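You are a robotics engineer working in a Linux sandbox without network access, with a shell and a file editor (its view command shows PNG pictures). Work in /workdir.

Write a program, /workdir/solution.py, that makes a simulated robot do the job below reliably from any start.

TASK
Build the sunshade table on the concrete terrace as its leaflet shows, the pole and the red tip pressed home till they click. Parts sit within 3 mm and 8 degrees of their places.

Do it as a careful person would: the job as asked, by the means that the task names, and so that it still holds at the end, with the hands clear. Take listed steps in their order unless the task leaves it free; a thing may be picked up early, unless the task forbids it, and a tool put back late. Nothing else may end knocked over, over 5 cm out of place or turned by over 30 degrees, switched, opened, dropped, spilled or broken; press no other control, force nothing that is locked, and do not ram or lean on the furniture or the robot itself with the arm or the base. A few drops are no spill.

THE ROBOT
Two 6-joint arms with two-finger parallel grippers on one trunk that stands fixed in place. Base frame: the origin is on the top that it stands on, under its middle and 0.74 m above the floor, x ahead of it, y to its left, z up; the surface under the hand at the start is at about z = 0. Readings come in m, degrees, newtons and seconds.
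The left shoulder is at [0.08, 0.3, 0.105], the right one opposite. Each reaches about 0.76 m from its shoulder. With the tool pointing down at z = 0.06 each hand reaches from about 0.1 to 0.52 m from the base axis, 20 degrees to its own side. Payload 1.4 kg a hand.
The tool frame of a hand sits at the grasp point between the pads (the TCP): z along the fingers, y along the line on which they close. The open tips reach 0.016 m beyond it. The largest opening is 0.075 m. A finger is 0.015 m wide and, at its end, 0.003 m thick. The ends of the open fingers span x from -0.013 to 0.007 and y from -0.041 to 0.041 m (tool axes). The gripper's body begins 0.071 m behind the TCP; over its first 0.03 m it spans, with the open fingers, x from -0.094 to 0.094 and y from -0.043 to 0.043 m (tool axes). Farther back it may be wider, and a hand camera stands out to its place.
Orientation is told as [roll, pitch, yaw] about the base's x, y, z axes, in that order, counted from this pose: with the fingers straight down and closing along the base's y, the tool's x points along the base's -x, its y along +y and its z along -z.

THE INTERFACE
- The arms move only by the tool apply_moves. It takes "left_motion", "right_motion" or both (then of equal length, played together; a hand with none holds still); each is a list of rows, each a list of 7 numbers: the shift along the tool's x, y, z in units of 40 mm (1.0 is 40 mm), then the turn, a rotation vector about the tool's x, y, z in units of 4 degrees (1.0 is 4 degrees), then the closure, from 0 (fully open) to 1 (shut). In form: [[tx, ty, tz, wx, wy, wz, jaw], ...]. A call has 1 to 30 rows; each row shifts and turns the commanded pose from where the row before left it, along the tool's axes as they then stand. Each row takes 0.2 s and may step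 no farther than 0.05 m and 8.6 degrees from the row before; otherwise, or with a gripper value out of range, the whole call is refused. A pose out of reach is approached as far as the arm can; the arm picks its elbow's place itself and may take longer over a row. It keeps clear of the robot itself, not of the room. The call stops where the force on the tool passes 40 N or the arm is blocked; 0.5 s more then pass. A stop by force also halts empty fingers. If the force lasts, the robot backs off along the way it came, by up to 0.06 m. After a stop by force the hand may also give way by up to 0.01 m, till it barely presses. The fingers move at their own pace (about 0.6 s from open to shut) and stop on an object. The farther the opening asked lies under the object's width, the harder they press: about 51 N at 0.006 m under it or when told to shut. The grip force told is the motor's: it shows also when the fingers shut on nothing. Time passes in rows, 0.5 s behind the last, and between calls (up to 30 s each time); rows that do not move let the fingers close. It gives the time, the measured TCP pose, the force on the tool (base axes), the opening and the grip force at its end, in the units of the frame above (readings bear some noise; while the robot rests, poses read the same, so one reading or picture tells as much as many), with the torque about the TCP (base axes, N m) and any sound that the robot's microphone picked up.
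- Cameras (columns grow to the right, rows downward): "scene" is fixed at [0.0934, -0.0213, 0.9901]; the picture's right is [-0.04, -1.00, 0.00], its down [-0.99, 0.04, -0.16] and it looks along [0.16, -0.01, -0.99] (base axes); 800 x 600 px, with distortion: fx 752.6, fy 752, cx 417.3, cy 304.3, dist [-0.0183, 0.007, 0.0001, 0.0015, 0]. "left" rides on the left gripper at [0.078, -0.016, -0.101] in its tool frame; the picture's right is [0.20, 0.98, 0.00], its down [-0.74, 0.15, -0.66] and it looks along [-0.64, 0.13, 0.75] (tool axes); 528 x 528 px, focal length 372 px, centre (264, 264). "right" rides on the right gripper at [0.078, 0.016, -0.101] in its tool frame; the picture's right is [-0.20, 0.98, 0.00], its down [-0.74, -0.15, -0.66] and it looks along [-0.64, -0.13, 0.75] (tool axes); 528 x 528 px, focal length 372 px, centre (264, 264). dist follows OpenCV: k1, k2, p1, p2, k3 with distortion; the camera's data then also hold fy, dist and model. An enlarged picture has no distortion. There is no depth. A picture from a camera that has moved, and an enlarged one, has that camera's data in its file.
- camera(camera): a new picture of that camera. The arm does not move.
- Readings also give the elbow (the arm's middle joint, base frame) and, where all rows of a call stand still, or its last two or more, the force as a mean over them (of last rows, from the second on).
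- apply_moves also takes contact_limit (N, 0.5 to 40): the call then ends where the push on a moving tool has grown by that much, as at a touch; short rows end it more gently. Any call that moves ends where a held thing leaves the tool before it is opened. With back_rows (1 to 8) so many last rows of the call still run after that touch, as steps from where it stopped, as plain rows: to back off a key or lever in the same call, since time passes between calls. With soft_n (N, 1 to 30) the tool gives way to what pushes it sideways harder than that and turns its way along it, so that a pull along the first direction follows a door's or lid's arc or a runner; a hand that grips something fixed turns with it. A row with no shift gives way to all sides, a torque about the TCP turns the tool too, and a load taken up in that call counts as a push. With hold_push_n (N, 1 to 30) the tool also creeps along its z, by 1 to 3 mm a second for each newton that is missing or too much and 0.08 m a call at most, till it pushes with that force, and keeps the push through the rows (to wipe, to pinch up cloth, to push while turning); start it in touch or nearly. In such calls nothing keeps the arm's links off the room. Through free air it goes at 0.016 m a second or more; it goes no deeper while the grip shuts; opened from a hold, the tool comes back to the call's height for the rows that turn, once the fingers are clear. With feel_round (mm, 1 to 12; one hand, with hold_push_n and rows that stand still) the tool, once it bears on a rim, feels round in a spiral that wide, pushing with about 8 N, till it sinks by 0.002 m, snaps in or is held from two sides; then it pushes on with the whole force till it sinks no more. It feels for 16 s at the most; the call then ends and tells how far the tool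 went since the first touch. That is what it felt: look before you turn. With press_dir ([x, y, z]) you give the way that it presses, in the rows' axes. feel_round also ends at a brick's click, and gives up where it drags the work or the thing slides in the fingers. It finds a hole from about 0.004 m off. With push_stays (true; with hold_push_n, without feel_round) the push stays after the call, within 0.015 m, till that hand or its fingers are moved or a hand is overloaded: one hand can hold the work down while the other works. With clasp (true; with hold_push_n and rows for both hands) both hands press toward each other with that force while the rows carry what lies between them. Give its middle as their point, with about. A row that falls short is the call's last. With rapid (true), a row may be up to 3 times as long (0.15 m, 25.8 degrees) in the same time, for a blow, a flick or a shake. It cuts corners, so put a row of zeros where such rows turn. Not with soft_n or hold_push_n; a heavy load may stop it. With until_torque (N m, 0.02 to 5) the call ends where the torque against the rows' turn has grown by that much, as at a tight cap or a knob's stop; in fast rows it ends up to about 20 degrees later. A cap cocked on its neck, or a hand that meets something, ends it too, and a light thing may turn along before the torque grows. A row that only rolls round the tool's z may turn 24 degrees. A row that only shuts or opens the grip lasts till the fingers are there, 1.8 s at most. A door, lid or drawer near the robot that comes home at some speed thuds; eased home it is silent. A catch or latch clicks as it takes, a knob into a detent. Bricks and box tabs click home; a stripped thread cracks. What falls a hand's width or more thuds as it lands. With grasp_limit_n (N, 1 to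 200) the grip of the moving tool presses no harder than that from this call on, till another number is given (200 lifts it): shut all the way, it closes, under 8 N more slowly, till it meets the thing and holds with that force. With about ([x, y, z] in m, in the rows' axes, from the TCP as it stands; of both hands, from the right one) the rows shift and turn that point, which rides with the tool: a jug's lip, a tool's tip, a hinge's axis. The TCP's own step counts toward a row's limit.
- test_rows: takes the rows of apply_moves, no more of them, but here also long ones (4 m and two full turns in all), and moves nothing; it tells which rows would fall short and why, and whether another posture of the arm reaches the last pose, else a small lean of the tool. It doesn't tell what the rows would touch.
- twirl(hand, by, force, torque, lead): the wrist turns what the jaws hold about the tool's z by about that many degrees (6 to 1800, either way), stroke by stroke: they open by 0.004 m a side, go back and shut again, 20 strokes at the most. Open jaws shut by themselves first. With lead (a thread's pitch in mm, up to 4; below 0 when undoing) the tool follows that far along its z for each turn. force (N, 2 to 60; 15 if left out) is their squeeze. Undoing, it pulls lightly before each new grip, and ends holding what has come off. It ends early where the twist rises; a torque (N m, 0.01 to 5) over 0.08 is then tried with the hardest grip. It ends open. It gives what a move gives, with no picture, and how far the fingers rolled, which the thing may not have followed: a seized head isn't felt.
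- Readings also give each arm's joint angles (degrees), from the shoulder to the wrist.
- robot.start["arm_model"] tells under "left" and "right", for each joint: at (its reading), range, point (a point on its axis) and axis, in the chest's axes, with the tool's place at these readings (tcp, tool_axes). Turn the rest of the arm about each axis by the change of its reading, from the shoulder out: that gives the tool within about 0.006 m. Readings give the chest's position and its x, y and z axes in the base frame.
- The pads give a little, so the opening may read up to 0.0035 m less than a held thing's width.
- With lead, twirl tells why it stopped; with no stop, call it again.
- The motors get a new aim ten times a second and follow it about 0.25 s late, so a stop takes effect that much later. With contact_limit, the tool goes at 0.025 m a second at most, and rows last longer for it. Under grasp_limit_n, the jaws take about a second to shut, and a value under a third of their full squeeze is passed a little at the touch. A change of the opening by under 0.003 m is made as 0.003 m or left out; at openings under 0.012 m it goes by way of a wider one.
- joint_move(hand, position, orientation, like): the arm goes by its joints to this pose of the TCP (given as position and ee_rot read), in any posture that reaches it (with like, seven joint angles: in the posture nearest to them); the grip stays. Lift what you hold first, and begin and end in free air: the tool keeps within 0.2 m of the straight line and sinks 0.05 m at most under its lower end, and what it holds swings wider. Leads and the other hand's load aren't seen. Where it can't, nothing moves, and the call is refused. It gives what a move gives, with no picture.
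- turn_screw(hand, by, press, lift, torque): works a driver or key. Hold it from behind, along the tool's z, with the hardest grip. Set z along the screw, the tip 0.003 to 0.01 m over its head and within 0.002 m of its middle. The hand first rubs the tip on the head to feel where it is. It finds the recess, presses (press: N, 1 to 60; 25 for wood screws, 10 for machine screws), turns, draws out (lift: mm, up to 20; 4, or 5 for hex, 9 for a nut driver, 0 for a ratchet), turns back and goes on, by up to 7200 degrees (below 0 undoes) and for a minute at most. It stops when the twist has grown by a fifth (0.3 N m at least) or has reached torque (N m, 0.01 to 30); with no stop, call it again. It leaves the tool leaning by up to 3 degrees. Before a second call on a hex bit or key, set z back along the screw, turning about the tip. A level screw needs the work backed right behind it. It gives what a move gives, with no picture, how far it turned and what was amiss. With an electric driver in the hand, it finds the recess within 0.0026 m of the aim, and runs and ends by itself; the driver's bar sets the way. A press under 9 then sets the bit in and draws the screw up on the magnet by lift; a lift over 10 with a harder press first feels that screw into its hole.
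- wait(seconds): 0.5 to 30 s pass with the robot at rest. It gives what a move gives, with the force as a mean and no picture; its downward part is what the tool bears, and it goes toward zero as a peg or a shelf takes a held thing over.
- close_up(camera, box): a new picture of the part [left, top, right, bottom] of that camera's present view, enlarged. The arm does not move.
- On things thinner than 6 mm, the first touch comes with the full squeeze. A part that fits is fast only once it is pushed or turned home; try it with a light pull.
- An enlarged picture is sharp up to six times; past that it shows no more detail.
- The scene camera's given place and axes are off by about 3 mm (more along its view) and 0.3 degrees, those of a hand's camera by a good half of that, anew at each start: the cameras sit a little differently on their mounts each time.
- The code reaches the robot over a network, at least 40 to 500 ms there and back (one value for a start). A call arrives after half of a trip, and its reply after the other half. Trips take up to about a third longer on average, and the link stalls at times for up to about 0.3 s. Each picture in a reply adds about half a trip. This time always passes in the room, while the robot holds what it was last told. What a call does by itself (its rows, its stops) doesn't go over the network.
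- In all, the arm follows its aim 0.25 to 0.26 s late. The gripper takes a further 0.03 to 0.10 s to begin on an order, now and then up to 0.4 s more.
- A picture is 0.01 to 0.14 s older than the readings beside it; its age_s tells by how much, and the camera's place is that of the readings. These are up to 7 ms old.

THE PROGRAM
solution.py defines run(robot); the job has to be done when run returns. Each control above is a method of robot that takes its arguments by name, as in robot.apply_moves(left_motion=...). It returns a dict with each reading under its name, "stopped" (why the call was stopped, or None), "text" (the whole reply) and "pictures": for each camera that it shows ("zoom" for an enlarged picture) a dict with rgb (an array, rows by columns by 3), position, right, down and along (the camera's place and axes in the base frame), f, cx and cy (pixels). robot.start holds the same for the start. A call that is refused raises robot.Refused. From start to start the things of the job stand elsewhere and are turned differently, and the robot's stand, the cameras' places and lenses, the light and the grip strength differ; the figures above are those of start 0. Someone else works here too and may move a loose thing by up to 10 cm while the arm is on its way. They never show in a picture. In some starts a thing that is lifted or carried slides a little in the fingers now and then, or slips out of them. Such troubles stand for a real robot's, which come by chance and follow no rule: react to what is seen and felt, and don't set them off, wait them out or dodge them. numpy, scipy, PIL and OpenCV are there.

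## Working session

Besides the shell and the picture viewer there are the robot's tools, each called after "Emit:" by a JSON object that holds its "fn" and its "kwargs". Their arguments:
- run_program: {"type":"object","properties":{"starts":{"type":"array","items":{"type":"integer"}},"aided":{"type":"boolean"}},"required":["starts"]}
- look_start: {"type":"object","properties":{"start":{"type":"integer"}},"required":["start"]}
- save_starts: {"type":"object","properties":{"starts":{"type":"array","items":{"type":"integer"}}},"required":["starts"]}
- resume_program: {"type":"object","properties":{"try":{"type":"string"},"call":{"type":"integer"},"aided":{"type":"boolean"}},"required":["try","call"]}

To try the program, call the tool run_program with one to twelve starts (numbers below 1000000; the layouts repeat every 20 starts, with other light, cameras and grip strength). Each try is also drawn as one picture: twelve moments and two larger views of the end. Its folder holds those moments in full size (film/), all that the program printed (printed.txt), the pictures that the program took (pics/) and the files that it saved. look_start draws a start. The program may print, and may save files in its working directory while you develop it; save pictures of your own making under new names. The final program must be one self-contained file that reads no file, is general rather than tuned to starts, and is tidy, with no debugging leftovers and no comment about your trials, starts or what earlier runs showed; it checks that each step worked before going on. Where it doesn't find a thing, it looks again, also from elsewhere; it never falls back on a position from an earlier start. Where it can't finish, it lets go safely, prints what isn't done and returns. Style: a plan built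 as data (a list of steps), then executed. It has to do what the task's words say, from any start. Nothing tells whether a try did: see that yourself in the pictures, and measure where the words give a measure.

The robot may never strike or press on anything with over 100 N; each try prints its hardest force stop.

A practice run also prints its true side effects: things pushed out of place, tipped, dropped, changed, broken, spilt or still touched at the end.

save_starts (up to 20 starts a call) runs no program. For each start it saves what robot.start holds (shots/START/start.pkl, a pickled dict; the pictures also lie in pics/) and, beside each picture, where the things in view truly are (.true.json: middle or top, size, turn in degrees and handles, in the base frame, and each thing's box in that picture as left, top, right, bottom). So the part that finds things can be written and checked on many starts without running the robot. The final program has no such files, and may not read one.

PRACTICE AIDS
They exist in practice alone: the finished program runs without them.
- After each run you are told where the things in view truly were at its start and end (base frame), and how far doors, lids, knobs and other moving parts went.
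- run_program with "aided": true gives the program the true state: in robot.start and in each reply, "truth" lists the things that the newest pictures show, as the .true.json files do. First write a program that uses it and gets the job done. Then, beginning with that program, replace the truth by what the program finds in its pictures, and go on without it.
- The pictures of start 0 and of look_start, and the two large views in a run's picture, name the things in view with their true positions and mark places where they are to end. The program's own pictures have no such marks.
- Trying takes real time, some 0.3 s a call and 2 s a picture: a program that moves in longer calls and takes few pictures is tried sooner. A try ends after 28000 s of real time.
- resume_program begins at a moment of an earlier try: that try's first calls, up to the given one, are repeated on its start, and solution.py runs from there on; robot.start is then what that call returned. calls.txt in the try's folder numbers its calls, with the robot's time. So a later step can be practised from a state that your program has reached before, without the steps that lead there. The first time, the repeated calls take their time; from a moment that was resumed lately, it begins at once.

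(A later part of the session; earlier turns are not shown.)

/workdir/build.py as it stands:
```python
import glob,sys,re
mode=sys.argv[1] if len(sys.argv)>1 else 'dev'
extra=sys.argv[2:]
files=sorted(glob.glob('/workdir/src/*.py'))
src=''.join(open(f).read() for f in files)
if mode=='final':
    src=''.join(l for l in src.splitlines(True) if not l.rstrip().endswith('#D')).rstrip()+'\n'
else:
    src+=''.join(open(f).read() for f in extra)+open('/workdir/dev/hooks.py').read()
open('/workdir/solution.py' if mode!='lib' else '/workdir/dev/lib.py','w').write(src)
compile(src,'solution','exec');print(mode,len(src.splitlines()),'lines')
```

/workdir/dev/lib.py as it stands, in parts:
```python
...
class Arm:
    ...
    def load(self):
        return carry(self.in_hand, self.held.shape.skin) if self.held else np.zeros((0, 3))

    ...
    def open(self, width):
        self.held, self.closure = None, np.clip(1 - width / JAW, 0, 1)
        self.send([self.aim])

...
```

```bash
cd /workdir && cat src/30_vision.py src/40_chain.py
```

```text
# ---------------------------------------------------------------- pictures

class View:
    """A picture with its camera's pose in the base frame; white is the camera's colour cast."""

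    def __init__(self, picture, frame, white=np.ones(3)):
        self.rgb, self.pose, self.white = np.asarray(picture['rgb']), frame, white
        self.focal, self.centre = picture['f'], np.array([picture['cx'], picture['cy']]) - 0.5
        if picture.get('dist') is not None:
            lens, ideal = (np.array([[self.focal, 0, self.centre[0]], [0, fy, self.centre[1]], [0, 0, 1]])
                           for fy in (picture.get('fy', self.focal), self.focal))
            self.rgb = cv2.undistort(self.rgb, lens, np.array(picture['dist']), None, ideal)
        self.size = np.array(self.rgb.shape[1::-1])
        tone = cv2.GaussianBlur(np.log(self.rgb.astype('f4') + 40), (0, 0), 0.7)
        self.tone = 2 * tone - tone.mean(2, keepdims=True)
        self.maps = {}

    @property
    def eye(self):
        return self.pose[:3, 3]

    def pixels(self, points):
        local = (points - self.eye) @ self.pose[:3, :3]
        return local[..., :2] / np.maximum(local[..., 2:], MM) * self.focal + self.centre

    def on_level(self, pixel, z):
        """Where the ray through a pixel meets the level at height z."""
        ray = self.pose[:3, :3] @ np.r_[pixel - self.centre, self.focal]
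        return self.eye + ray * (z - self.eye[2]) / min(ray[2], -1e-6)

    def shows(self, points, blockers):
        pixels = self.pixels(points)
        seen = ((pixels > 3) & (pixels < self.size - 4)).all(1)
        for blocker in blockers:
            seen[seen] = ~blocker.hides(self.eye, points[seen])
        return seen

    def outline(self, thing, blockers):
        """The thing's edges in sight: points, their normals in the picture, and their kinds."""
        edges = thing.shape.edges(carry(inverse(thing.pose), self.eye[None])[0])
        points = carry(thing.pose, edges[:, :3])
        along = self.pixels(points + 0.1 * MM * edges[:, 3:6] @ thing.pose[:3, :3].T) - self.pixels(points)
        long_enough = norm(along) > 0.03 * MM * self.focal / norm(points - self.eye)
        seen = self.shows(points, blockers) & long_enough
        return points[seen], unit(along[seen])[:, ::-1] * [1, -1], edges[seen, 6]

    def coloured(self, thing, blockers):
        """The thing's surface points in sight, by colour."""
        bands = [(name, carry(thing.pose, points)) for name, points in thing.shape.colours]
        return [(name, points[self.shows(points, blockers)]) for name, points in bands]

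    def likeness(self, colour):
        """For each pixel, from 0 to 1, how well it goes with a colour of the kit."""
        if colour not in self.maps:
            rgb = cv2.GaussianBlur(self.rgb, (0, 0), 0.8) / (255 * self.white)
            hue, depth, light = cv2.split(cv2.cvtColor(rgb.astype('f4'), cv2.COLOR_RGB2HSV))
            middle, spread, least, most = COLOURS[colour]
            self.maps[colour] = np.clip(np.minimum.reduce([
                (spread - abs(wrap(hue - middle, 360))) / 6, (depth - least) / (0.3 * least + 0.02),
                (most - depth) / 0.08, (light - 0.2) / 0.08]) + 0.5, 0, 1)
        return self.maps[colour]

    def edginess(self, shrink):
        """For eight directions, how near each pixel of a shrunk picture lies to such an edge."""
        if shrink not in self.maps:
            small = cv2.resize(self.tone, None, fx=1 / shrink, fy=1 / shrink, interpolation=cv2.INTER_AREA)
            gx, gy = cv2.Sobel(small, -1, 1, 0) / 8, cv2.Sobel(small, -1, 0, 1) / 8
            xx, xy, yy = (gx * gx).sum(2), (gx * gy).sum(2), (gy * gy).sum(2)
            layers = []
            for angle in np.arange(8) * np.pi / 8:
                c, s = float(np.cos(angle)), float(np.sin(angle))
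                across = np.clip(c * c * xx + 2 * c * s * xy + s * s * yy, 0, xx + yy)
                lead = np.maximum(np.sqrt(across) - 1.5 * np.sqrt(xx + yy - across), 0)
                layers.append(cv2.GaussianBlur(np.tanh(lead / 0.03), (0, 0), 1.0))
            self.maps[shrink] = np.array(layers) - 0.5 * np.mean(layers, 0)
        return self.maps[shrink]

    def match(self, points, normals, thin, reach):
        """Looks across each expected edge: where the picture's edge is, and how clear it is."""
        pixels, offsets = self.pixels(points), np.arange(-reach - 2, reach + 2.01, 0.5)
        line = pixels[:, None] + offsets[:, None] * normals[:, None]
        aside = (normals[:, ::-1] * [-1, 1])[:, None]
        tone = sum(cv2.remap(self.tone, (line + k * aside).astype('f4'), None, cv2.INTER_LINEAR,
                             borderMode=cv2.BORDER_REPLICATE) for k in (-1.5, 0, 1.5)) / 3
        grey = tone.mean(2)
        before, after = grey[:, :-8] - grey[:, 4:-4], grey[:, 8:] - grey[:, 4:-4]
        groove = np.where(np.minimum(before, after) > 0, 3.5 * (before + after), 0)
        strength = np.where(thin[:, None] > 0, groove, norm(tone[:, 6:-2] - tone[:, 2:-6]))
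        a, b, c, offsets = strength[:, :-2], strength[:, 1:-1], strength[:, 2:], offsets[5:-5]
        merit = np.where((b >= a) & (b > c) & (b > 0.04), np.tanh(b / 0.2), 0)
        best = np.arange(len(points)), (merit * np.exp(-1.4 * (offsets / reach) ** 2)).argmax(1)
        between = np.clip((a - c)[best] / np.minimum((a - 2 * b + c)[best], -1e-6), -1, 1) / 4
        return pixels + (offsets[best[1]] + between)[:, None] * normals, merit[best]


def look_up(layers, pixels, *layer):
    """Values of a map at pixels; 0 outside it."""
    x, y = np.moveaxis(np.rint(pixels).astype(int), -1, 0)
    height, width = layers.shape[-2:]
    inside = (x >= 0) & (x < width) & (y >= 0) & (y < height)
    return layers[(*layer, y.clip(0, height - 1), x.clip(0, width - 1))] * inside


def lattice(step, spans, axes=np.eye(3)):
    """Shifts in steps, up to the spans either way along three axes (columns)."""
    ticks = [np.arange(-(span // step), span // step + 1) * step for span in spans]
    return np.transpose(combine(*ticks)) @ axes.T, step


def search(views, things, poses, shifts, blockers):
    """Tries things that share a frame at each pose with each shift; gives (score, pose), best first."""
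    moves, step = shifts
    found = []
    for frame in poses:
        trial = [Thing(t.name, t.shape, frame) for t in things]
        sums, counts = np.zeros((2, len(moves))), np.full((2, 1), 12.0)
        for view in views:
            shrink = int(np.clip(step * view.focal / norm(trial[0].middle - view.eye) / 1.6, 1, 6))
            for thing in trial:
                points, normals, thin = view.outline(thing, trial + blockers)
                keep = np.flatnonzero(thin == 0)
                keep = keep[::1 + len(keep) // 120]
                layer = np.rint(heading(normals[keep]) / (np.pi / 8)).astype(int) % 8
                pixels = (view.pixels(points[keep] + moves[:, None]) + 0.5) / shrink - 0.5
                sums[0] += look_up(view.edginess(shrink), pixels, layer).sum(1)
                counts[0] += len(keep)
                for colour, points in view.coloured(thing, trial + blockers):
                    points = points[::1 + len(points) // 40]
                    sums[1] += 0.5 * look_up(view.likeness(colour), view.pixels(points + moves[:, None])).sum(1)
                    counts[1] += len(points)
        score = (sums / counts).sum(0)
        found.append((score.max(), pose(place=moves[score.argmax()]) @ frame))
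    return sorted(found, key=lambda entry: -entry[0])


Play = namedtuple('Play', 'items frame sigma')


def play(items, frame, shift_mm, turn_deg):
    """Lets views or things move together by about so much, along and round a frame's axes."""
    return Play(items, frame.copy(), np.r_[np.ones(3) * shift_mm * MM, np.ones(3) * turn_deg * DEG] + 1e-7)


def fit(views, things, plays, blockers, reaches=(6, 4, 3, 2)):
    """Moves what has play till the things' edges lie on the pictures'; gives the moves' covariance."""
    starts = [[item.pose for item in p.items] for p in plays]
    stiffness = np.concatenate([p.sigma for p in plays]) ** -2
    x = np.zeros(len(stiffness))
    for reach in reaches:
        pairs = []
        for view in views:
            for thing in things:
                points, normals, thin = view.outline(thing, blockers)
                if len(points):
                    pairs.append((view, thing, carry(inverse(thing.pose), points), normals,
                                  *view.match(points, normals, thin, reach)))
        for _ in range(4):
            normal, pull = np.diag(stiffness), stiffness * x
            for view, thing, local, normals, seen, merit in pairs:
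                points = carry(thing.pose, local)
                pixels, depth = view.pixels(points), (points - view.eye) @ view.pose[:3, 2]
                error = ((pixels - seen) * normals).sum(1)
                slope = np.c_[view.focal * normals, ((view.centre - pixels) * normals).sum(1)]
                slope = slope / depth[:, None] @ view.pose[:3, :3].T
                rows = np.zeros((len(points), len(x)))
                for i, p in enumerate(plays):
                    sign = (thing in p.items) - (view in p.items)
                    if sign:
                        way = sign * slope @ p.frame[:3, :3]
                        rows[:, 6 * i:6 * i + 6] = np.c_[way, np.cross(carry(inverse(p.frame), points), way)]
                weight = merit / (1 + (error / (0.35 * reach)) ** 2) ** 2
                normal += rows.T @ (rows * weight[:, None])
                pull += rows.T @ (weight * error)
            x -= np.linalg.solve(normal, pull)
            moved = {}
            for p, first, move in zip(plays, starts, x.reshape(-1, 6)):
                for item, frame in zip(p.items, first):
                    moved[item] = item.pose = p.frame @ twist(move) @ inverse(p.frame) @ moved.get(item, frame)
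    return np.linalg.inv(normal)


def support(views, thing, blockers, slack=0.5 * MM):
    """The shares of a thing's edges and colours that the pictures bear out, and its edges in sight."""
    edges, colours = [np.zeros(0)], [np.zeros(0)]
    for view in views:
        points, normals, thin = view.outline(thing, blockers)
        if len(points):
            allowed = np.maximum(0.8, slack * view.focal / norm(points - view.eye))
            seen, merit = view.match(points, normals, thin, int(np.median(allowed)) + 2)
            edges.append(np.minimum(2 * merit, 1) * (norm(seen - view.pixels(points)) < allowed))
        colours += [look_up(view.likeness(name), view.pixels(spots)) for name, spots in view.coloured(thing, blockers)]
    edges, colours = np.concatenate(edges), np.concatenate(colours)
    return edges.sum() / max(len(edges), 1), colours.sum() / max(len(colours), 1), len(edges)


# ---------------------------------------------------------------- arms

class Chain:
    """An arm's kinematics.  Joints: azimuth, three pitches, side swing and roll."""

    def __init__(self, start, hand):
        model, used = start['arm_model'][hand], [0, 1, 3, 4, 5, 6]
        chest = pose(np.transpose(start['chest axes']), start['chest position'])
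        point = carry(chest, np.array(model['point'])[used])
        axis = np.array(model['axis'])[used] @ chest[:3, :3].T
        tool = chest @ pose(turn(turn_of(np.transpose(model['tool_axes']))), model['tcp'])
        wrist = point[4] + axis[4] * np.dot(point[5] - point[4], axis[4])
        self.foot = np.r_[point[0, :2], point[1, 2]]
        self.ledge = norm(point[1] - self.foot)
        self.links = norm(np.diff([point[1], point[2], point[3], wrist], axis=0))
        self.reach = (tool[:3, 3] - wrist) @ tool[:3, :3] * [1, 0, 1]
        self.home = self.joints(tool)
        sense = np.sign((self.jacobian(self.home)[3:].T * axis).sum(1))
        travel = (np.array(model['range']) - np.array(model['at'])[:, None])[used] * DEG
        self.low, self.high = np.sort(self.home[:, None] + sense[:, None] * travel).T
        self.low[2] = max(self.low[2], 12 * DEG)

    def frames(self, q):
        """Frames at the shoulder, elbow, forearm's end, wrist and TCP, each with z along its link."""
        plane = about(2, q[..., 0])
        place, out = self.foot + plane[..., 0] * self.ledge, []
        for i, length in enumerate(self.links):
            axes = plane @ about(1, q[..., 1:i + 2].sum(-1))
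            out.append(pose(axes, place))
            place = place + axes[..., 2] * length
        axes = axes @ about(0, q[..., 4])
        out.append(pose(axes, place))
        axes = axes @ about(2, q[..., 5])
        return out + [pose(axes, place + axes @ self.reach)]

    def tool(self, q):
        return self.frames(q)[-1]

    def joints(self, tool):
        """The joint angles for tool poses; the elbow is straight where they lie too far."""
        wrist = tool[..., :3, 3] - tool[..., :3, :3] @ self.reach - self.foot
        azimuth = heading(wrist)
        axes = about(2, -azimuth) @ tool[..., :3, :3]
        side = -np.arcsin(np.clip(axes[..., 1, 2], -1, 1))
        pitch = np.arctan2(axes[..., 0, 2], axes[..., 2, 2]) % (2 * np.pi)
        roll = np.arctan2(axes[..., 1, 0], axes[..., 1, 1])
        a, b, c = self.links
        out = norm(wrist[..., :2]) - self.ledge - c * np.sin(pitch)
        up = wrist[..., 2] - c * np.cos(pitch)
        elbow = np.arccos(np.clip((out ** 2 + up ** 2 - a * a - b * b) / (2 * a * b), -1, 1))
        lean = np.arctan2(out, up) - np.arctan2(b * np.sin(elbow), a + b * np.cos(elbow))
        return np.stack([azimuth, lean, elbow, pitch - lean - elbow, side, roll], -1)

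    def jacobian(self, q):
        shoulder, elbow, forearm, wrist, tool = self.frames(q)
        axes = np.array([EZ] + [shoulder[:3, 1]] * 3 + [wrist[:3, 0], wrist[:3, 2]])
        points = np.array([self.foot] + [f[:3, 3] for f in (shoulder, elbow, forearm, wrist, wrist)])
        return np.vstack([np.cross(axes, tool[:3, 3] - points).T, axes.T])

    def slack(self, q):
        """How far the joint that is nearest to an end of its range lies from it."""
        return np.minimum(q - self.low, self.high - q).min(-1)
```

```bash
cd /workdir && cat src/42_arm.py
```

```text
def ball_row(a, b, radius, spacing):
    """Balls from a to b, all in mm."""
    n = int(np.ceil(norm(np.subtract(b, a)) / spacing)) + 1
    return np.c_[np.linspace(a, b, n), np.full(n, radius)] * MM


JAW = 75 * MM
FINGER = np.vstack([ball_row((back + r, r, z), (front - r, r, z), r, 1.5 * r + 3) for z, back, front, r in (
    (14, -8, 7, 2), (9, -12, 7, 2.6), (2, -18, 7, 3.4), (-6, -25, 7.5, 4.2), (-16, -34, 8, 5.2),
    (-28, -47, 9, 7), (-41, -68, 9, 9.5), (-57, -96, 10, 13))])
PALM = np.vstack([ball_row((-81, y, -71), (-3, y, -71), 14, 20) for y in (-29, 0, 29)] + [
    ball_row((-45, 0, -105), (-45, 0, -180), 32, 25), ball_row((-72, 0, -100), (-72, 0, -100), 24, 1),
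    ball_row((-10, 0, -125), (66, 0, -116), 10, 13)])
LINKS = (ball_row((0, 0, 70), (0, 0, 264), 40, 45),
         np.vstack([ball_row((-5, 0, -5), (-45, 0, 5), 52, 50), ball_row((-58, 0, 25), (0, 0, 252), 38, 40)]),
         np.vstack([ball_row((0, 0, 30), (0, 0, 30), 38, 1), ball_row((-35, 0, 74), (-62, 0, 74), 36, 30)]))
STIFFNESS = np.array([80, 80, 80, 10, 10, 10])
BACKLASH = 0.14 * DEG
# Expected size of an arm's errors: base pose, joint zeros, camera mount, backlash.
DOUBT = np.r_[np.array([15, 8, 8]) * MM, np.full(3, 1 * DEG), np.array([0.6, 0.5, 0.5, 4, 3, 3]) * DEG,
              np.full(3, 2 * MM), np.full(3, 0.2 * DEG), 0.4]


class Arm:
    """One arm: turns readings into true poses, and true poses into rows."""

    def __init__(self, robot, hand):
        self.robot, self.hand, self.chain = robot, hand, Chain(robot.start, hand)
        self.aim = self.reading = tool_reading(robot.start, hand)
        self.bracket = inverse(self.reading) @ camera_reading(robot.start['pictures'][hand])
        self.q = self.chain.joints(self.reading)
        self.column = ball_row((0, 0, -60), (0, 0, 5), 58, 70) + np.r_[self.chain.foot, 0]
        self.lag, self.closure, self.width = 0.0, 0.0, JAW
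        self.held = self.in_hand = None
        self.white, self.sightings, self.drift = np.ones(3), [], np.eye(4)
        self.believe(np.zeros(len(DOUBT)))

    def believe(self, errors):
        self.errors, self.base = errors, twist(errors[:6])
        self.offsets, self.mount = errors[6:12], self.bracket @ twist(errors[12:18])

    def calibrate(self, camera, pivot, covariance):
        """Adds a camera pose measured round a pivot, and fits the arm's errors to all such."""
        noise = np.diag(np.r_[np.full(3, 0.4 * MM), np.full(3, 0.08 * DEG)] ** 2)
        weight = np.linalg.cholesky(np.linalg.inv(covariance + noise)).T
        self.sightings.append((self.q, self.lag, camera, pivot, weight))
        q, lag, camera, pivot, weight = map(np.array, zip(*self.sightings))

        def misfit(x):
            self.believe(x * DOUBT)
            off = inverse(pivot) @ self.tool_at(q, lag) @ self.mount @ inverse(camera) @ pivot
            return np.r_[(weight @ np.c_[off[:, :3, 3], turn_of(off[:, :3, :3])][..., None]).ravel(), x]

        self.drift = np.eye(4)
        self.believe(DOUBT * least_squares(misfit, self.errors / DOUBT, loss='soft_l1', f_scale=2, max_nfev=12).x)

    def frames(self, q, lag=0.0):
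        q = q + self.offsets + np.multiply.outer(lag * (1 + self.errors[18]), np.eye(6)[0])
        return [self.drift @ self.base @ frame for frame in self.chain.frames(q)]

    def tool_at(self, q, lag=0.0):
        return self.frames(q, lag)[-1]

    @property
    def tool(self):
        return self.tool_at(self.q, self.lag)

    def solve(self, tool):
        return self.chain.joints(inverse(self.drift @ self.base) @ tool) - self.offsets

    def balls(self, q, width, load=np.zeros((0, 3))):
        """Centres and radii of balls round the arm, and round a load's points in the tool's frame."""
        frames, finger = self.frames(q), FINGER + [0, width / 2, 0, 0]
        camera = np.r_[self.mount[:3, 3] - 13 * MM * self.mount[:3, 2], 20 * MM]
        hand = np.vstack([PALM, camera, finger, finger * [1, -1, 1, 1], np.c_[load, np.zeros(len(load))]])
        groups = [*zip(frames, LINKS), (frames[-1], hand)]
        return (np.concatenate([carry(frame, balls[:, :3]) for frame, balls in groups], -2),
                np.concatenate([balls[:, 3] for _, balls in groups]))

    def load(self):
        return carry(self.in_hand, self.held.shape.skin) if self.held else np.zeros((0, 3))

    def body(self, q=None):
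        centres, radii = self.balls(self.q if q is None else q, self.width)
        return Balls(np.vstack([np.c_[centres, radii], self.column]))

    def note(self, reading):
        q = self.chain.joints(reading)
        self.lag = np.clip(self.lag + self.q[0] - q[0], -BACKLASH, BACKLASH)
        self.reading, self.q = reading, q
        if self.held:
            self.held.pose = self.tool @ self.in_hand

    def hold(self, thing):
        self.held, self.in_hand = thing, inverse(self.tool) @ thing.pose

    def look(self, point=None, span=None):
        """A picture from the hand's camera, enlarged round a point if one is given."""
        picture = self.robot.start['pictures'][self.hand]
        picture = photograph(self.robot, self.hand, View(picture, self.tool @ self.mount), point, span)
        self.note(camera_reading(picture) @ inverse(self.bracket))
        return View(picture, self.tool @ self.mount, self.white)

    def trust(self, view):
        """Takes a fitted view of its own camera as the truth about where the hand is just now."""
        self.drift = view.pose @ inverse(self.tool @ self.mount) @ self.drift

    def send(self, aims, **options):
        """Plays rows that lead the commanded pose through the aims, which are in the readings' terms."""
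        for first in range(0, len(aims), 30):
            rows = []
            for aim in aims[first:first + 30]:
                step, self.aim = inverse(self.aim) @ aim, aim
                rows.append([*(step[:3, 3] / 0.04).tolist(), *(turn_of(step[:3, :3]) / (4 * DEG)).tolist(),
                             float(self.closure)])
            self.reply = self.robot.apply_moves(**{self.hand + '_motion': rows}, **options)
            self.width = self.reply[self.hand + '_grip_width']
            self.note(tool_reading(self.reply, self.hand))
            if self.reply['stopped'] or 'out of reach' in self.reply['text']:
                self.aim = self.reading
                log(self.reply['text'])  #D
                raise Trouble('the %s arm was stopped: %s' % (self.hand, self.reply['stopped'] or 'out of reach'))

    def lead(self, aim, pace=20 * MM, **options):
        """Takes the commanded pose straight to an aim."""
        move, swing = aim[:3, 3] - self.aim[:3, 3], turn_of(self.aim[:3, :3].T @ aim[:3, :3])
        n = 1 + int(max(norm(move) / pace, norm(swing) / (5 * DEG)))
        share = np.arange(1, n + 1)[:, None] / n
        self.send(pose(self.aim[:3, :3] @ turn(share * swing), self.aim[:3, 3] + share * move), **options)

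    def go(self, tool, pace=20 * MM):
        self.lead(self.chain.tool(self.solve(tool)), pace)

    def nudge(self, move, pace=10 * MM):
        self.lead(pose(place=move) @ self.aim, pace)

    def miss(self, goal, point=np.zeros(3)):
        """How far a point of the tool's frame has yet to go to be where a goal pose has it."""
        return (carry(goal, point[None]) - carry(self.tool, point[None]))[0]

    def settle(self, goal, point=np.zeros(3), across=1 * MM, upright=2 * MM, tries=6):
        """Works off what the soft joints leave of a move; tells whether the point got there."""
        for _ in range(tries):
            miss = self.miss(goal, point)
            if norm(miss[:2]) < across and abs(miss[2]) < upright:
                return True
            self.nudge(np.clip(0.75 * miss, -6 * MM, 6 * MM))
        return False

    def follow(self, route):
        """Goes through free air by a list of joint angles."""
        if norm(self.aim[:3, 3] - self.reading[:3, 3]) > 15 * MM:
            self.aim = self.reading
        qs = np.vstack([np.linspace(a, b, 2 + int(abs(b - a).max() / (0.3 * DEG)))[1:]
                        for a, b in zip(route, route[1:])])
        tools = self.chain.tool(qs)
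        steps = inverse(tools[:-1]) @ tools[1:]
        effort = np.maximum(norm(steps[:, :3, 3]) / (28 * MM), norm(turn_of(steps[:, :3, :3])) / (5.5 * DEG))
        effort = np.r_[0, np.cumsum(effort)]
        inner = np.linspace(0, effort[-1], 3 + int(effort[-1]))[1:-1]
        marks = np.r_[inner[0] / 2, inner, (inner[-1] + effort[-1]) / 2]
        self.drift = np.eye(4)
        self.send(np.r_[tools[np.searchsorted(effort, marks)], tools[-1:]])

    def open(self, width):
        self.held, self.closure = None, np.clip(1 - width / JAW, 0, 1)
        self.send([self.aim])

    def shut(self, force):
        self.closure = 1.0
        self.send([self.aim], grasp_limit_n=force)


def photograph(robot, camera, whole, point, span):
    """A camera's picture; with a point, the part of its whole view that spans so much round it."""
    if point is not None:
        half = max(whole.size[0] / 12, 0.5 * span * whole.focal / norm(point - whole.eye))
        half = np.minimum(half * whole.size / whole.size[1], whole.size / 2)
        middle = np.clip(whole.pixels(point), half, whole.size - half)
        box = [int(v) for v in np.r_[middle - half, middle + half]]
        return robot.close_up(camera=camera, box=box)['pictures']['zoom']
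    return robot.camera(camera=camera)['pictures'][camera]
```

```bash
cd /workdir && cat src/50_room.py src/60_setup.py dev/hooks.py dev/replay.py dev/exp3.py
```

```text
# ---------------------------------------------------------------- planning

LEVER = np.array([0.4, 0.4, 0.35, 0.28, 0.2, 0.1])
FOLDS = np.array([(-35, 100, 85), (-60, 125, 70), (-75, 145, 45)])
SIGHT = unit(np.array([0, -0.38, 1]))


class Room:
    """What the arms have to keep clear of, and ways through it."""

    def __init__(self, arms):
        self.arms, self.fixed, self.parts, self.unseen = arms, [], [], []
        self.random = np.random.default_rng(0)

    def things(self):
        return self.fixed + [part for part in self.parts if part.pose is not None]

    def blockers(self):
        return self.things() + [arm.body() for arm in self.arms]

    def other(self, arm):
        return self.arms[1 - self.arms.index(arm)]

    def gap(self, arm, q, width=None, load=None, skip=(), partner=None):
        """The arm's clearance at each of the joint angles q: from things, itself and the other arm.

        partner is a list of joint angles that the other arm may have; left out, it stays as it is.
        """
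        centres, radii = arm.balls(q, arm.width if width is None else width, arm.load() if load is None else load)
        low, high = centres.min((0, 1)), centres.max((0, 1))
        reach = ((low + high)[None, None] / 2, norm(high - low) / 2 + 80 * MM)
        gaps = [thing.gap(centres, radii) for thing in self.things() + self.unseen
                if thing is not arm.held and thing not in skip and thing.gap(*reach)[0] < 10 * MM]
        coarse = np.flatnonzero((radii > 12 * MM) | (np.arange(len(radii)) % 6 == 0))
        centres, radii = centres[:, coarse], radii[coarse]
        other = self.other(arm)
        for angles in [other.q] if partner is None else partner:
            body = other.body(angles)
            keep = (body.radii > 12 * MM) | (np.arange(len(body.radii)) % 6 == 0)
            gaps.append(apart(centres, radii, body.centres[keep], body.radii[keep]) - 15 * MM)
        upper, hand = len(LINKS[0]), sum(map(len, LINKS))
        for near in (centres[:, :upper], radii[:upper]), (arm.column[:, :3], arm.column[:, 3] + 15 * MM):
            gaps.append(3 * (apart(centres[:, hand:], radii[hand:], *near) - 15 * MM))
        return np.min(gaps, 0)

    def route(self, arm, goal, margin):
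        """A list of joint angles that leads the arm to the goal, by two trees that grow together."""
        ends = np.array([arm.q, goal])
        spare = self.gap(arm, ends) - 3 * MM

        def free(a, b):
            q = np.linspace(a, b, 2 + int(norm((b - a) * LEVER) / (10 * MM)))
            need = np.minimum(margin, (spare + 0.15 * norm((q[:, None] - ends) * LEVER)).min(1))
            return q, np.logical_and.accumulate(self.gap(arm, q) >= need)

        def grow(tree, target):
            near = min(tree, key=lambda way: norm((way[-1] - target) * LEVER))
            q, clear = free(near[-1], target)
            if clear.sum() > 2 or clear.all():
                tree.append(near + [target if clear.all() else q[clear][-2]])
            return clear.all()

        trees = [[ends[0]]], [[ends[1]]]
        low, high = arm.chain.low + 4 * DEG, arm.chain.high - 4 * DEG
        joined = grow(trees[0], goal)
        for count in range(500):
            if joined:
                break
            spread = min(0.05 + 0.004 * count, 0.3) / LEVER
            target = ends[0] + self.random.random() * (goal - ends[0]) + self.random.normal(0, spread)
            grow(trees[count % 2], np.clip(target, low, high))
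            joined = grow(trees[1 - count % 2], trees[count % 2][-1][-1])
        if not joined:
            raise Trouble('no free way for the %s arm' % arm.hand)
        way = trees[0][-1] + trees[1][-1][-2::-1]
        for _ in range(25 if len(way) > 2 else 0):
            i, j = np.sort(self.random.choice(len(way) - 1, 2, replace=False))
            a, b = (way[k] + self.random.random() * (way[k + 1] - way[k]) for k in (i, j))
            if free(a, b)[1].all():
                way = way[:i + 1] + [a, b] + way[j + 1:]
        return way

    def travel(self, arm, goal, margin=18 * MM):
        if abs(goal - arm.q).max() > 1.5 * DEG:
            arm.follow(self.route(arm, goal, margin))

    def outlooks(self, arm, point, distances, margin, partner=None, count=1500):
        """Free joint angles from which the hand's camera sees a point past the fingers, and its poses."""
        uniform = lambda low, high: self.random.uniform(low, high, count)
        axes = (about(2, heading(point - arm.chain.foot) + uniform(-45, 45) * DEG) @ about(1, uniform(105, 200) * DEG)
                @ about(0, uniform(-45, 45) * DEG) @ about(2, uniform(-80, 80) * DEG) @ arm.mount[:3, :3])
        cameras = pose(axes, point - uniform(*distances)[:, None] * (axes @ SIGHT))
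        q = arm.solve(cameras @ inverse(arm.mount))
        keep = np.flatnonzero((arm.chain.slack(q) > 7 * DEG) & (cameras[:, 2, 3] > point[2] + 10 * MM))[:300]
        if len(keep):
            keep = keep[self.gap(arm, q[keep], partner=partner) > margin]
        return q[keep], cameras[keep]


def apart(centres, radii, others, other_radii):
    """The least clearance of each set of balls from other balls."""
    squares = ((centres ** 2).sum(-1)[..., None] + (others ** 2).sum(-1)[..., None, :]
               - 2 * centres @ np.swapaxes(others, -1, -2))
    return (np.sqrt(np.maximum(squares, 0)) - radii[:, None] - other_radii).min((-2, -1))


# ---------------------------------------------------------------- getting ready

class Bench:
    """The robot at its work place: finds the site, and calibrates cameras and arms on the terrace."""

    def __init__(self, robot):
        self.robot = robot
        self.arms = [Arm(robot, hand) for hand in HANDS]
        self.room = Room(self.arms)
        self.terrace, self.board = Thing('terrace', TERRACE), Thing('board', BOARD)
        self.leaflet = Thing('leaflet', LEAFLET_ROOM)
        picture = robot.start['pictures']['scene']
        self.scene = View(picture, camera_reading(picture))
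        self.rests = {}

    def look(self, point=None, span=None):
        """A picture from the scene camera, enlarged round a point if one is given."""
        view = View(photograph(self.robot, 'scene', self.scene, point, span), self.scene.pose, self.scene.white)
        if point is None:
            self.scene = view
        return view

    def find_site(self):
        """Finds board, terrace and leaflet in the last scene picture; tells whether it shows them."""
        view, pair = self.scene, [self.terrace, self.board]
        bodies = [arm.body() for arm in self.arms]
        rough = search([view], pair, shift(0.3) @ spin(np.arange(-75, 76, 3) * DEG),
                       lattice(6 * MM, (0.18, 0.24, 0)), [])[0][1]
        self.terrace.pose = self.board.pose = search([view], pair, rough @ spin(np.arange(-2, 3) * DEG),
                                                     lattice(1.5 * MM, (8 * MM, 8 * MM, 0)), bodies)[0][1]
        fit([view], pair, [play(pair, self.board.pose, (10, 10, 0), (0, 0, 3)), play([view], view.pose, 4, 0.3)],
            pair + bodies)
        site = self.board.pose
        leaning = site @ shift(0.175) @ spin(np.arange(-8, 9) * DEG) @ pose(about(1, -LEAFLET_SLOPE))
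        self.leaflet.pose = search([view], [Thing('leaflet', LEAFLET)], leaning,
                                   lattice(3 * MM, (0.04, 0.16, 0), site[:3, :3]), bodies)[0][1]
        self.room.fixed = [self.terrace, self.board, self.leaflet, Thing('table', TABLE, np.eye(4)),
                           Thing('boom', BOOM, np.eye(4)), Thing('stand', STAND, site), Thing('wall', WALL, site),
                           Thing('poolside', POOLSIDE, site)]
        self.room.fixed += [Thing('peg', PEG, site @ shift(*np.array(at) * MM)) for at in PEGS]
        self.room.fixed += [Thing('foot plate', FOOT_PLATE, pose(place=arm.chain.foot * [1, 0.9, 0]))
                            for arm in self.arms]
        return support([view], self.board, pair + bodies)[0] > 0.5

    def choose_rests(self):
        """Ranks folded postures of each arm by how little of the table they hide from the scene camera."""
        spots = np.transpose(combine(np.arange(0.12, 0.56, 0.03), np.arange(-0.42, 0.43, 0.03), 0.02))
        spots = spots[self.scene.shows(spots, [])]
        weight = np.exp(-norm(spots - self.terrace.middle) / 0.3)
        for arm in self.arms:
            swing, fold = combine(np.arange(-10, 121, 10) * DEG, range(len(FOLDS)))
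            q = np.c_[swing * np.sign(arm.chain.foot[1]), FOLDS[fold] * DEG, np.zeros((len(fold), 2))]
            hidden = np.array([weight[arm.body(angles).hides(self.scene.eye, spots)].sum() for angles in q])
            order = np.argsort(hidden + 1.5 * abs(swing - 20 * DEG))
            self.rests[arm] = q[order[self.room.gap(arm, q[order], partner=[]) > 25 * MM]]

    def rest(self, *arms, margin=18 * MM):
        for arm in arms or self.arms:
            self.room.travel(arm, self.rests[arm][0], margin)

    def whiten(self, view):
        """The colour cast of a view's camera, from the board."""
        spots = np.transpose(combine(np.arange(-100, 121, 20) * MM, np.arange(-290, 291, 20) * MM, 6 * MM))
        spots = carry(self.board.pose, spots)
        x, y = view.pixels(spots[view.shows(spots, self.room.blockers())]).astype(int).T
        return view.rgb[y, x] / BOARD_COLOUR

    def calibrate(self, arm):
        """Looks at the terrace from many sides and fits the arm's errors to what it sees."""
        pair, tried, casts = [self.terrace, self.board], [], []
        for count in range(16):
            known = len(arm.sightings)
            margin = (22 if known > 1 else 45) * MM
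            q, cameras = self.room.outlooks(arm, self.terrace.middle, (0.2, 0.4) if known > 1 else (0.27, 0.33), margin)
            steep = unit(cameras[:, :3, 3] - self.terrace.middle)[:, 2]
            q, steep = q[steep > 0.5], steep[steep > 0.5]
            if not len(q):
                continue
            if known:
                merit = norm((q[:, None] - np.array(tried)) * [1.5, 1, 1, 1, 1, 0.7]).min(1)
            else:
                merit = steep - norm(q[:, 4:]) + self.room.random.normal(0, 0.1 * count, len(q))
            tried.append(q[merit.argmax()])
            self.room.travel(arm, tried[-1], margin)
            view, blockers = arm.look(), self.room.blockers()
            span = (40, 20, 15)[known] * MM if known < 3 else 10 * MM
            swings = self.terrace.pose @ spin(np.arange(-6, 7, 2) * DEG * (1 if known < 2 else 0.3))
            found = search([view], pair, swings, lattice(span / 14, (span, span, span / 5), view.pose[:3, :3]), blockers)
            view.pose = self.terrace.pose @ inverse(found[0][1]) @ view.pose
            fit([view], [self.terrace], [play([view], self.terrace.pose, 10, 3)], blockers, (6, 4, 3))
            covariance = fit([view], pair, [play([view], self.terrace.pose, 10, 3)], blockers, (5, 3, 2, 2))
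            edges, _, seen = support([view], self.terrace, blockers)
            off = inverse(self.terrace.pose) @ arm.tool @ arm.mount @ inverse(view.pose) @ self.terrace.pose  #D
            log('cal', arm.hand, arm.q / DEG, 'edges %.2f %d' % (edges, seen), 'pred', off[:3, 3] / MM, turn_of(off[:3, :3]) / DEG)  #D
            if edges > 0.65 and seen > 150:
                arm.calibrate(view.pose, self.terrace.pose, covariance)
                casts.append(self.whiten(view))
            else:  #D
                snap('cal', [view], pair, blockers)  #D
            if len(arm.sightings) == 9:
                break
        if len(arm.sightings) < 5:
            raise Trouble('the %s camera does not make out the terrace' % arm.hand)
        arm.white = np.median(np.vstack(casts), 0)
        log('errors', arm.errors[:3] / MM, arm.errors[3:12] / DEG, arm.errors[12:15] / MM, arm.errors[15:18] / DEG, arm.errors[18], arm.white)  #D

    def prepare(self):
        for arm in self.arms:
            arm.go(shift(z=65 * MM) @ arm.tool @ pose(about(1, -15 * DEG)))
        for _ in range(2):
            self.look()
            if self.find_site():
                break
        unknown = [Thing('clutter', CLUTTER, np.eye(4)), Thing('pole', POLE, self.board.pose @ POLE_HOME)]
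        self.room.fixed += unknown
        self.choose_rests()
        self.rest(margin=40 * MM)
        self.look()
        if not self.find_site():
            raise Trouble('the terrace is not to be seen')
        self.scene.white = np.median(self.whiten(self.scene), 0)
        snap('site', [self.scene], [self.terrace, self.board, Thing('l', LEAFLET, self.leaflet.pose)], self.room.blockers())  #D
        unknown[1].pose = self.board.pose @ POLE_HOME
        self.room.fixed.append(unknown[1])
        self.room.unseen = unknown[:1]
        for arm in self.arms:
            self.calibrate(arm)
            self.rest(arm)
        self.room.fixed.pop()
        self.room.unseen = []


# ---------------------------------------------------------------- development hooks
import pickle, time, os, traceback
np.set_printoptions(precision=1, suppress=True, linewidth=220)
DEV = dict(calls=[], snaps=0, t0=time.time(), out='.')
def log(*a):
    print('[%d %.0fs]' % (len(DEV['calls']), time.process_time()), *a, flush=True)
def overlay(v, things, blockers, crop=None, size=420):
    o = np.zeros(2); w, h = v.size; k = 1
    if crop is not None:
        c = v.pixels(crop[0]); r = crop[1] * v.focal / norm(crop[0] - v.eye); k = size / (2 * r); o = c - r; w = h = size
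    im = cv2.warpAffine(v.rgb[..., ::-1].copy(), np.array([[k, 0, -o[0] * k], [0, k, -o[1] * k]]), (int(w), int(h)), flags=cv2.INTER_CUBIC)
    for i, t in enumerate(things):
        for u in (v.pixels(v.outline(t, blockers)[0]) - o) * k:
            cv2.circle(im, tuple(int(x) for x in np.round(u * 16)), 8, ((0, 255, 0), (255, 255, 0), (255, 0, 255))[min(i, 2)], -1, cv2.LINE_AA, 4)
    return im
def snap(tag, views, things, blockers, crop=None):
    ims = [overlay(v, things, blockers, crop) for v in views]; h = max(i.shape[0] for i in ims)
    os.makedirs(DEV['out'] + '/snap', exist_ok=True)
    cv2.imwrite('%s/snap/%04d_%s.jpg' % (DEV['out'], len(DEV['calls']), tag.replace(' ', '_')), np.hstack([np.pad(i, ((0, h - i.shape[0]), (0, 0), (0, 0))) for i in ims]), [1, 92])
class Recorder:
    def __init__(s, robot):
        s.robot, s.start, s.Refused = robot, robot.start, robot.Refused
    def __getattr__(s, name):
        def call(**k):
            r = getattr(s.robot, name)(**k)
            keep = dict(r)
            keep['pictures'] = {c: dict(p, rgb=cv2.imencode('.png', np.asarray(p['rgb']))[1]) for c, p in r.get('pictures', {}).items()}
            DEV['calls'].append((name, k, keep))
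            return r
        return call
plain_run = run
def run(robot):
    rec = Recorder(robot)
    try: plain_run(rec)
    except Exception: traceback.print_exc(); print(traceback.format_exc())
    finally: pickle.dump((robot.start, DEV['calls']), open('rec.pkl', 'wb'))
"""replay.py RUN [extra.py]: runs the present source on a recorded try; goes on with ideal moves after its end"""
import sys,pickle,subprocess,os,cv2,numpy as np
def load(run):
    st,calls=pickle.load(open(run+'/rec.pkl','rb'));return st,calls
def decode(r):
    r=dict(r);r['pictures']={c:dict(p,rgb=cv2.imdecode(p['rgb'],1)) for c,p in r['pictures'].items()};return r
class End(BaseException): pass
class Replay:
    class Refused(Exception): pass
    def __init__(s,run,stop=None): s.start,s.calls=load(run);s.i=0;s.stop=stop or len(s.calls)
    def __getattr__(s,name):
        def call(**k):
            if s.i>=s.stop: raise End('end of record')
            n,kk,r=s.calls[s.i]
            if n!=name or set(k)!=set(kk): raise End('diverged at %d: %s %s for %s %s'%(s.i,name,list(k),n,list(kk)))
            s.i+=1;return decode(r)
        return call
if __name__=='__main__':
    subprocess.run(['python3','/workdir/build.py','lib']+sys.argv[2:]);sys.path.insert(0,'/workdir/dev')
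    import lib
    lib.DEV['out']='/workdir/view'
    rec=lib.Recorder(Replay(sys.argv[1]))
    try: lib.plain_run(rec)
    except End as e: print(e)
def run(robot):
    b=Bench(robot); b.prepare()
    shots=[]
    tr=robot.start['truth']
    off=b.terrace.pose[:2,3]-[t for t in tr if t['name']=='concrete terrace'][0]['centre'][:2]
    S={'toy stool':STOOL,'short paper sleeve':SHORT_SLEEVE,'long paper sleeve':LONG_SLEEVE,'round table top':TABLE_TOP,'large canopy':LARGE_CANOPY,'small canopy':SMALL_CANOPY,'bamboo pole':POLE,'sunshade tip':TIP}
    for t in tr:
        if t['name'] in S:
            sh=S[t['name']]; b.room.parts.append(Thing(t['name'],sh,shift(*(np.array(t['centre'])+np.r_[off,0]))@spin(t['yaw']*DEG)@shift(z=-sh.height/2)))
    for p in b.room.parts+[b.terrace]:
        pt=p.middle; arm=b.arms[0] if pt[1]>0 else b.arms[1]
        if b.room.other(arm).q[1]>-30*DEG: b.rest(b.room.other(arm))
        for want in(0.1,.9):
            q,cams=b.room.outlooks(arm,pt,(.17,.25),.02,count=4000)
            if not len(q): continue
            i=abs(unit(cams[:,:3,3]-pt)[:,2]-want).argmin()
            b.room.travel(arm,q[i])
            v=arm.look(); z=arm.look(pt,max(.06,norm(p.shape.high-p.shape.low)*.9))
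            shots.append((p.name,p.pose,v,z,arm.body()))
    b.rest()
    pickle.dump((shots,b.terrace.pose),open('shots.pkl','wb')) if 0 else pickle.dump(([(n,P,[dict(rgb=w.rgb,f=w.focal,cx=w.centre[0]+.5,cy=w.centre[1]+.5,pose=w.pose,white=w.white) for w in(v,z)],np.c_[B.centres,B.radii]) for n,P,v,z,B in shots],b.terrace.pose),open('shots.pkl','wb'))
```

```bash
cd /workdir && cat dev/t15.py dev/t10.py dev/show.py dev/plot.py dev/ed.py; ls runs runs/014_start0 runs/014_start12 shots/0 shots/0/pics; cat runs/014_start12/printed.txt | tail -30; python3 -c "
import json
for t in json.load(open('shots/0/pics/000_scene.true.json')): print(t)
"
```

```text
import sys;sys.path.insert(0,'dev')
from lib import *
from show import *
shots,ter=pickle.load(open('runs/014_start0/shots.pkl','rb'))
print([s[0] for s in shots])
ims=[label(cv2.resize(s[2][1]['rgb'][::-1,::-1,::-1],(330,330),interpolation=cv2.INTER_AREA),s[0]) for s in shots]
cv2.imwrite('view/a.png',grid(ims,5))
import sys,pickle,json,glob,time;sys.path.insert(0,'dev')
exec(''.join(open(f).read() for f in sorted(glob.glob('src/[0-4]*.py'))))
from show import *
np.set_printoptions(precision=1,suppress=True,linewidth=200)
def truth(s):
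    return json.load(open(glob.glob(f'shots/{s}/pics/*scene*.true.json')[0]))['things']
if __name__=='__main__':
  ims=[];out={}
  for s in range(40):
    st=pickle.load(open(f'shots/{s}/start.pkl','rb'));p=st['pictures']['scene'];v=View(p,camera_reading(p));t0=time.time()
    ter,brd=Thing('t',TERRACE),Thing('b',BOARD)
    res=search([v],[ter,brd],shift(.3,0,0)@spin(np.arange(-60,61,3)*DEG),lattice(.006,(.15,.2,0)),[])
    ter.pose=brd.pose=search([v],[ter,brd],res[0][1]@spin(np.arange(-2,2.1,1)*DEG),lattice(.0015,(.008,.008,0)),[])[0][1]
    fit([v],[ter,brd],[play([ter,brd],ter.pose,(10,10,0),(0,0,3)),play([v],v.pose,4,.3)],[ter,brd])
    T=[t for t in truth(s) if t['name']=='concrete terrace']
    print(s,'%.2f %.2f'%(res[0][0],res[4][0]),ter.pose[:2,3]*1e3,'%.1f'%(heading(ter.pose[:,0])/DEG),T and (T[0]['centre'],T[0]['yaw']),np.round(support([v],ter,[ter,brd]),2)*100,np.round(support([v],brd,[ter,brd]),2)*100,'%.1fs'%(time.time()-t0))
    out[s]=(v.pose,ter.pose)
  pickle.dump(out,open('dev/scene.pkl','wb'))
import cv2,numpy as np
from plot import grid
def draw(v,things,blockers,k=1,crop=None,size=None,cols=((0,255,0),(255,0,255),(255,255,0),(0,0,255))):
    """overlay; crop=(centre point, half-size in m)"""
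    o=np.zeros(2);w,h=v.size
    if crop is not None:
        c=v.pixels(crop[0]);r=crop[1]*v.focal/np.linalg.norm(crop[0]-v.eye);k=size/(2*r);o=c-r;w=h=size
    else: w,h=int(w*k),int(h*k);o=o-.5+.5/k
    im=cv2.warpAffine(v.rgb[...,::-1].copy(),np.array([[k,0,-o[0]*k],[0,k,-o[1]*k]]),(w,h),flags=cv2.INTER_CUBIC)
    for i,t in enumerate(things):
        p,_,_=v.outline(t,blockers)
        for u in (v.pixels(p)-o)*k: cv2.circle(im,tuple(int(x) for x in np.round(u*16)),10,cols[i%len(cols)],-1,cv2.LINE_AA,4)
    return im
def label(im,s):
    cv2.putText(im,s,(3,13),0,.42,(0,0,0),3);cv2.putText(im,s,(3,13),0,.42,(255,255,255),1);return im
import numpy as np,cv2
COL=[(200,60,0),(0,120,255),(0,0,0),(0,160,0),(0,0,220),(160,0,160)]
def panel(curves,w=260,h=220,title=''):
    im=np.full((h,w,3),255,'u1');A=np.vstack([np.c_[c[0],c[1]] for c in curves]);lo=A.min(0);hi=A.max(0)+1e-9
    for k,(x,y) in enumerate(curves):
        p=((np.c_[x,y]-lo)/(hi-lo)*[w-20,-(h-30)]+[10,h-10]).astype(int)
        cv2.polylines(im,[p],False,COL[k%6],1,cv2.LINE_AA)
        for q in p: cv2.circle(im,tuple(map(int,q)),1,COL[k%6],-1)
    cv2.putText(im,f'{title} y {lo[1]:.3g}..{hi[1]:.3g}',(2,12),0,.38,(0,0,0));cv2.rectangle(im,(0,0),(w-1,h-1),(180,180,180))
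    return im
def grid(ims,n):
    h=max(i.shape[0] for i in ims);w=max(i.shape[1] for i in ims)
    ims=[np.pad(i,((0,h-i.shape[0]),(0,w-i.shape[1]),(0,0))) for i in ims]
    ims=ims+[ims[0]*0]*(-len(ims)%n)
    return np.vstack([np.hstack(ims[i:i+n]) for i in range(0,len(ims),n)])
def sub(f,a,b):
    f='/workdir/src/'+f if '/' not in f else f
    s=open(f).read(); assert s.count(a)>=1,(f,a); open(f,'w').write(s.replace(a,b))
runs:
002_start1
003_start12
004_start12
005_start0
005_start1
005_start12
006_start1
007_start12
007_start21
009_start12
010_start12
011_start0
012_start0
013_start1
014_start0
014_start12

runs/014_start0:
calls.txt
film
film.png
pics
printed.txt
rec.pkl
shots.pkl
snap
solution.py

runs/014_start12:
calls.txt
film
film.png
pics
printed.txt
rec.pkl
snap
solution.py

shots/0:
pics
start.pkl

shots/0/pics:
000_left.json
000_left.png
000_left.true.json
000_right.json
000_right.png
000_right.true.json
000_scene.json
000_scene.png
000_scene.true.json
  File "solution.py", line 1038, in run
    try: plain_run(rec)
         ~~~~~~~~~^^^^^
  File "solution.py", line 984, in run
    b=Bench(robot); b.prepare()
                    ~~~~~~~~~^^
  File "solution.py", line 978, in prepare
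    self.calibrate(arm)
    ~~~~~~~~~~~~~~^^^^^
  File "solution.py", line 935, in calibrate
    self.room.travel(arm, tried[-1], margin)
    ~~~~~~~~~~~~~~~~^^^^^^^^^^^^^^^^^^^^^^^^
  File "solution.py", line 830, in travel
    arm.follow(self.route(arm, goal, margin))
    ~~~~~~~~~~^^^^^^^^^^^^^^^^^^^^^^^^^^^^^^^
  File "solution.py", line 724, in follow
    self.send(np.r_[tools[np.searchsorted(effort, marks)], tools[-1:]])
    ~~~~~~~~~^^^^^^^^^^^^^^^^^^^^^^^^^^^^^^^^^^^^^^^^^^^^^^^^^^^^^^^^^^
  File "solution.py", line 677, in send
    self.reply = self.robot.apply_moves(**{self.hand + '_motion': rows}, **options)
                 ~~~~~~~~~~~~~~~~~~~~~~^^^^^^^^^^^^^^^^^^^^^^^^^^^^^^^^^^^^^^^^^^^^
  File "solution.py", line 1029, in call
    r = getattr(s.robot, name)(**k)
           ~~~~~~~~~~~~^^
Refused: row 1 steps farther than a row can; nothing moved

time_s
things
```

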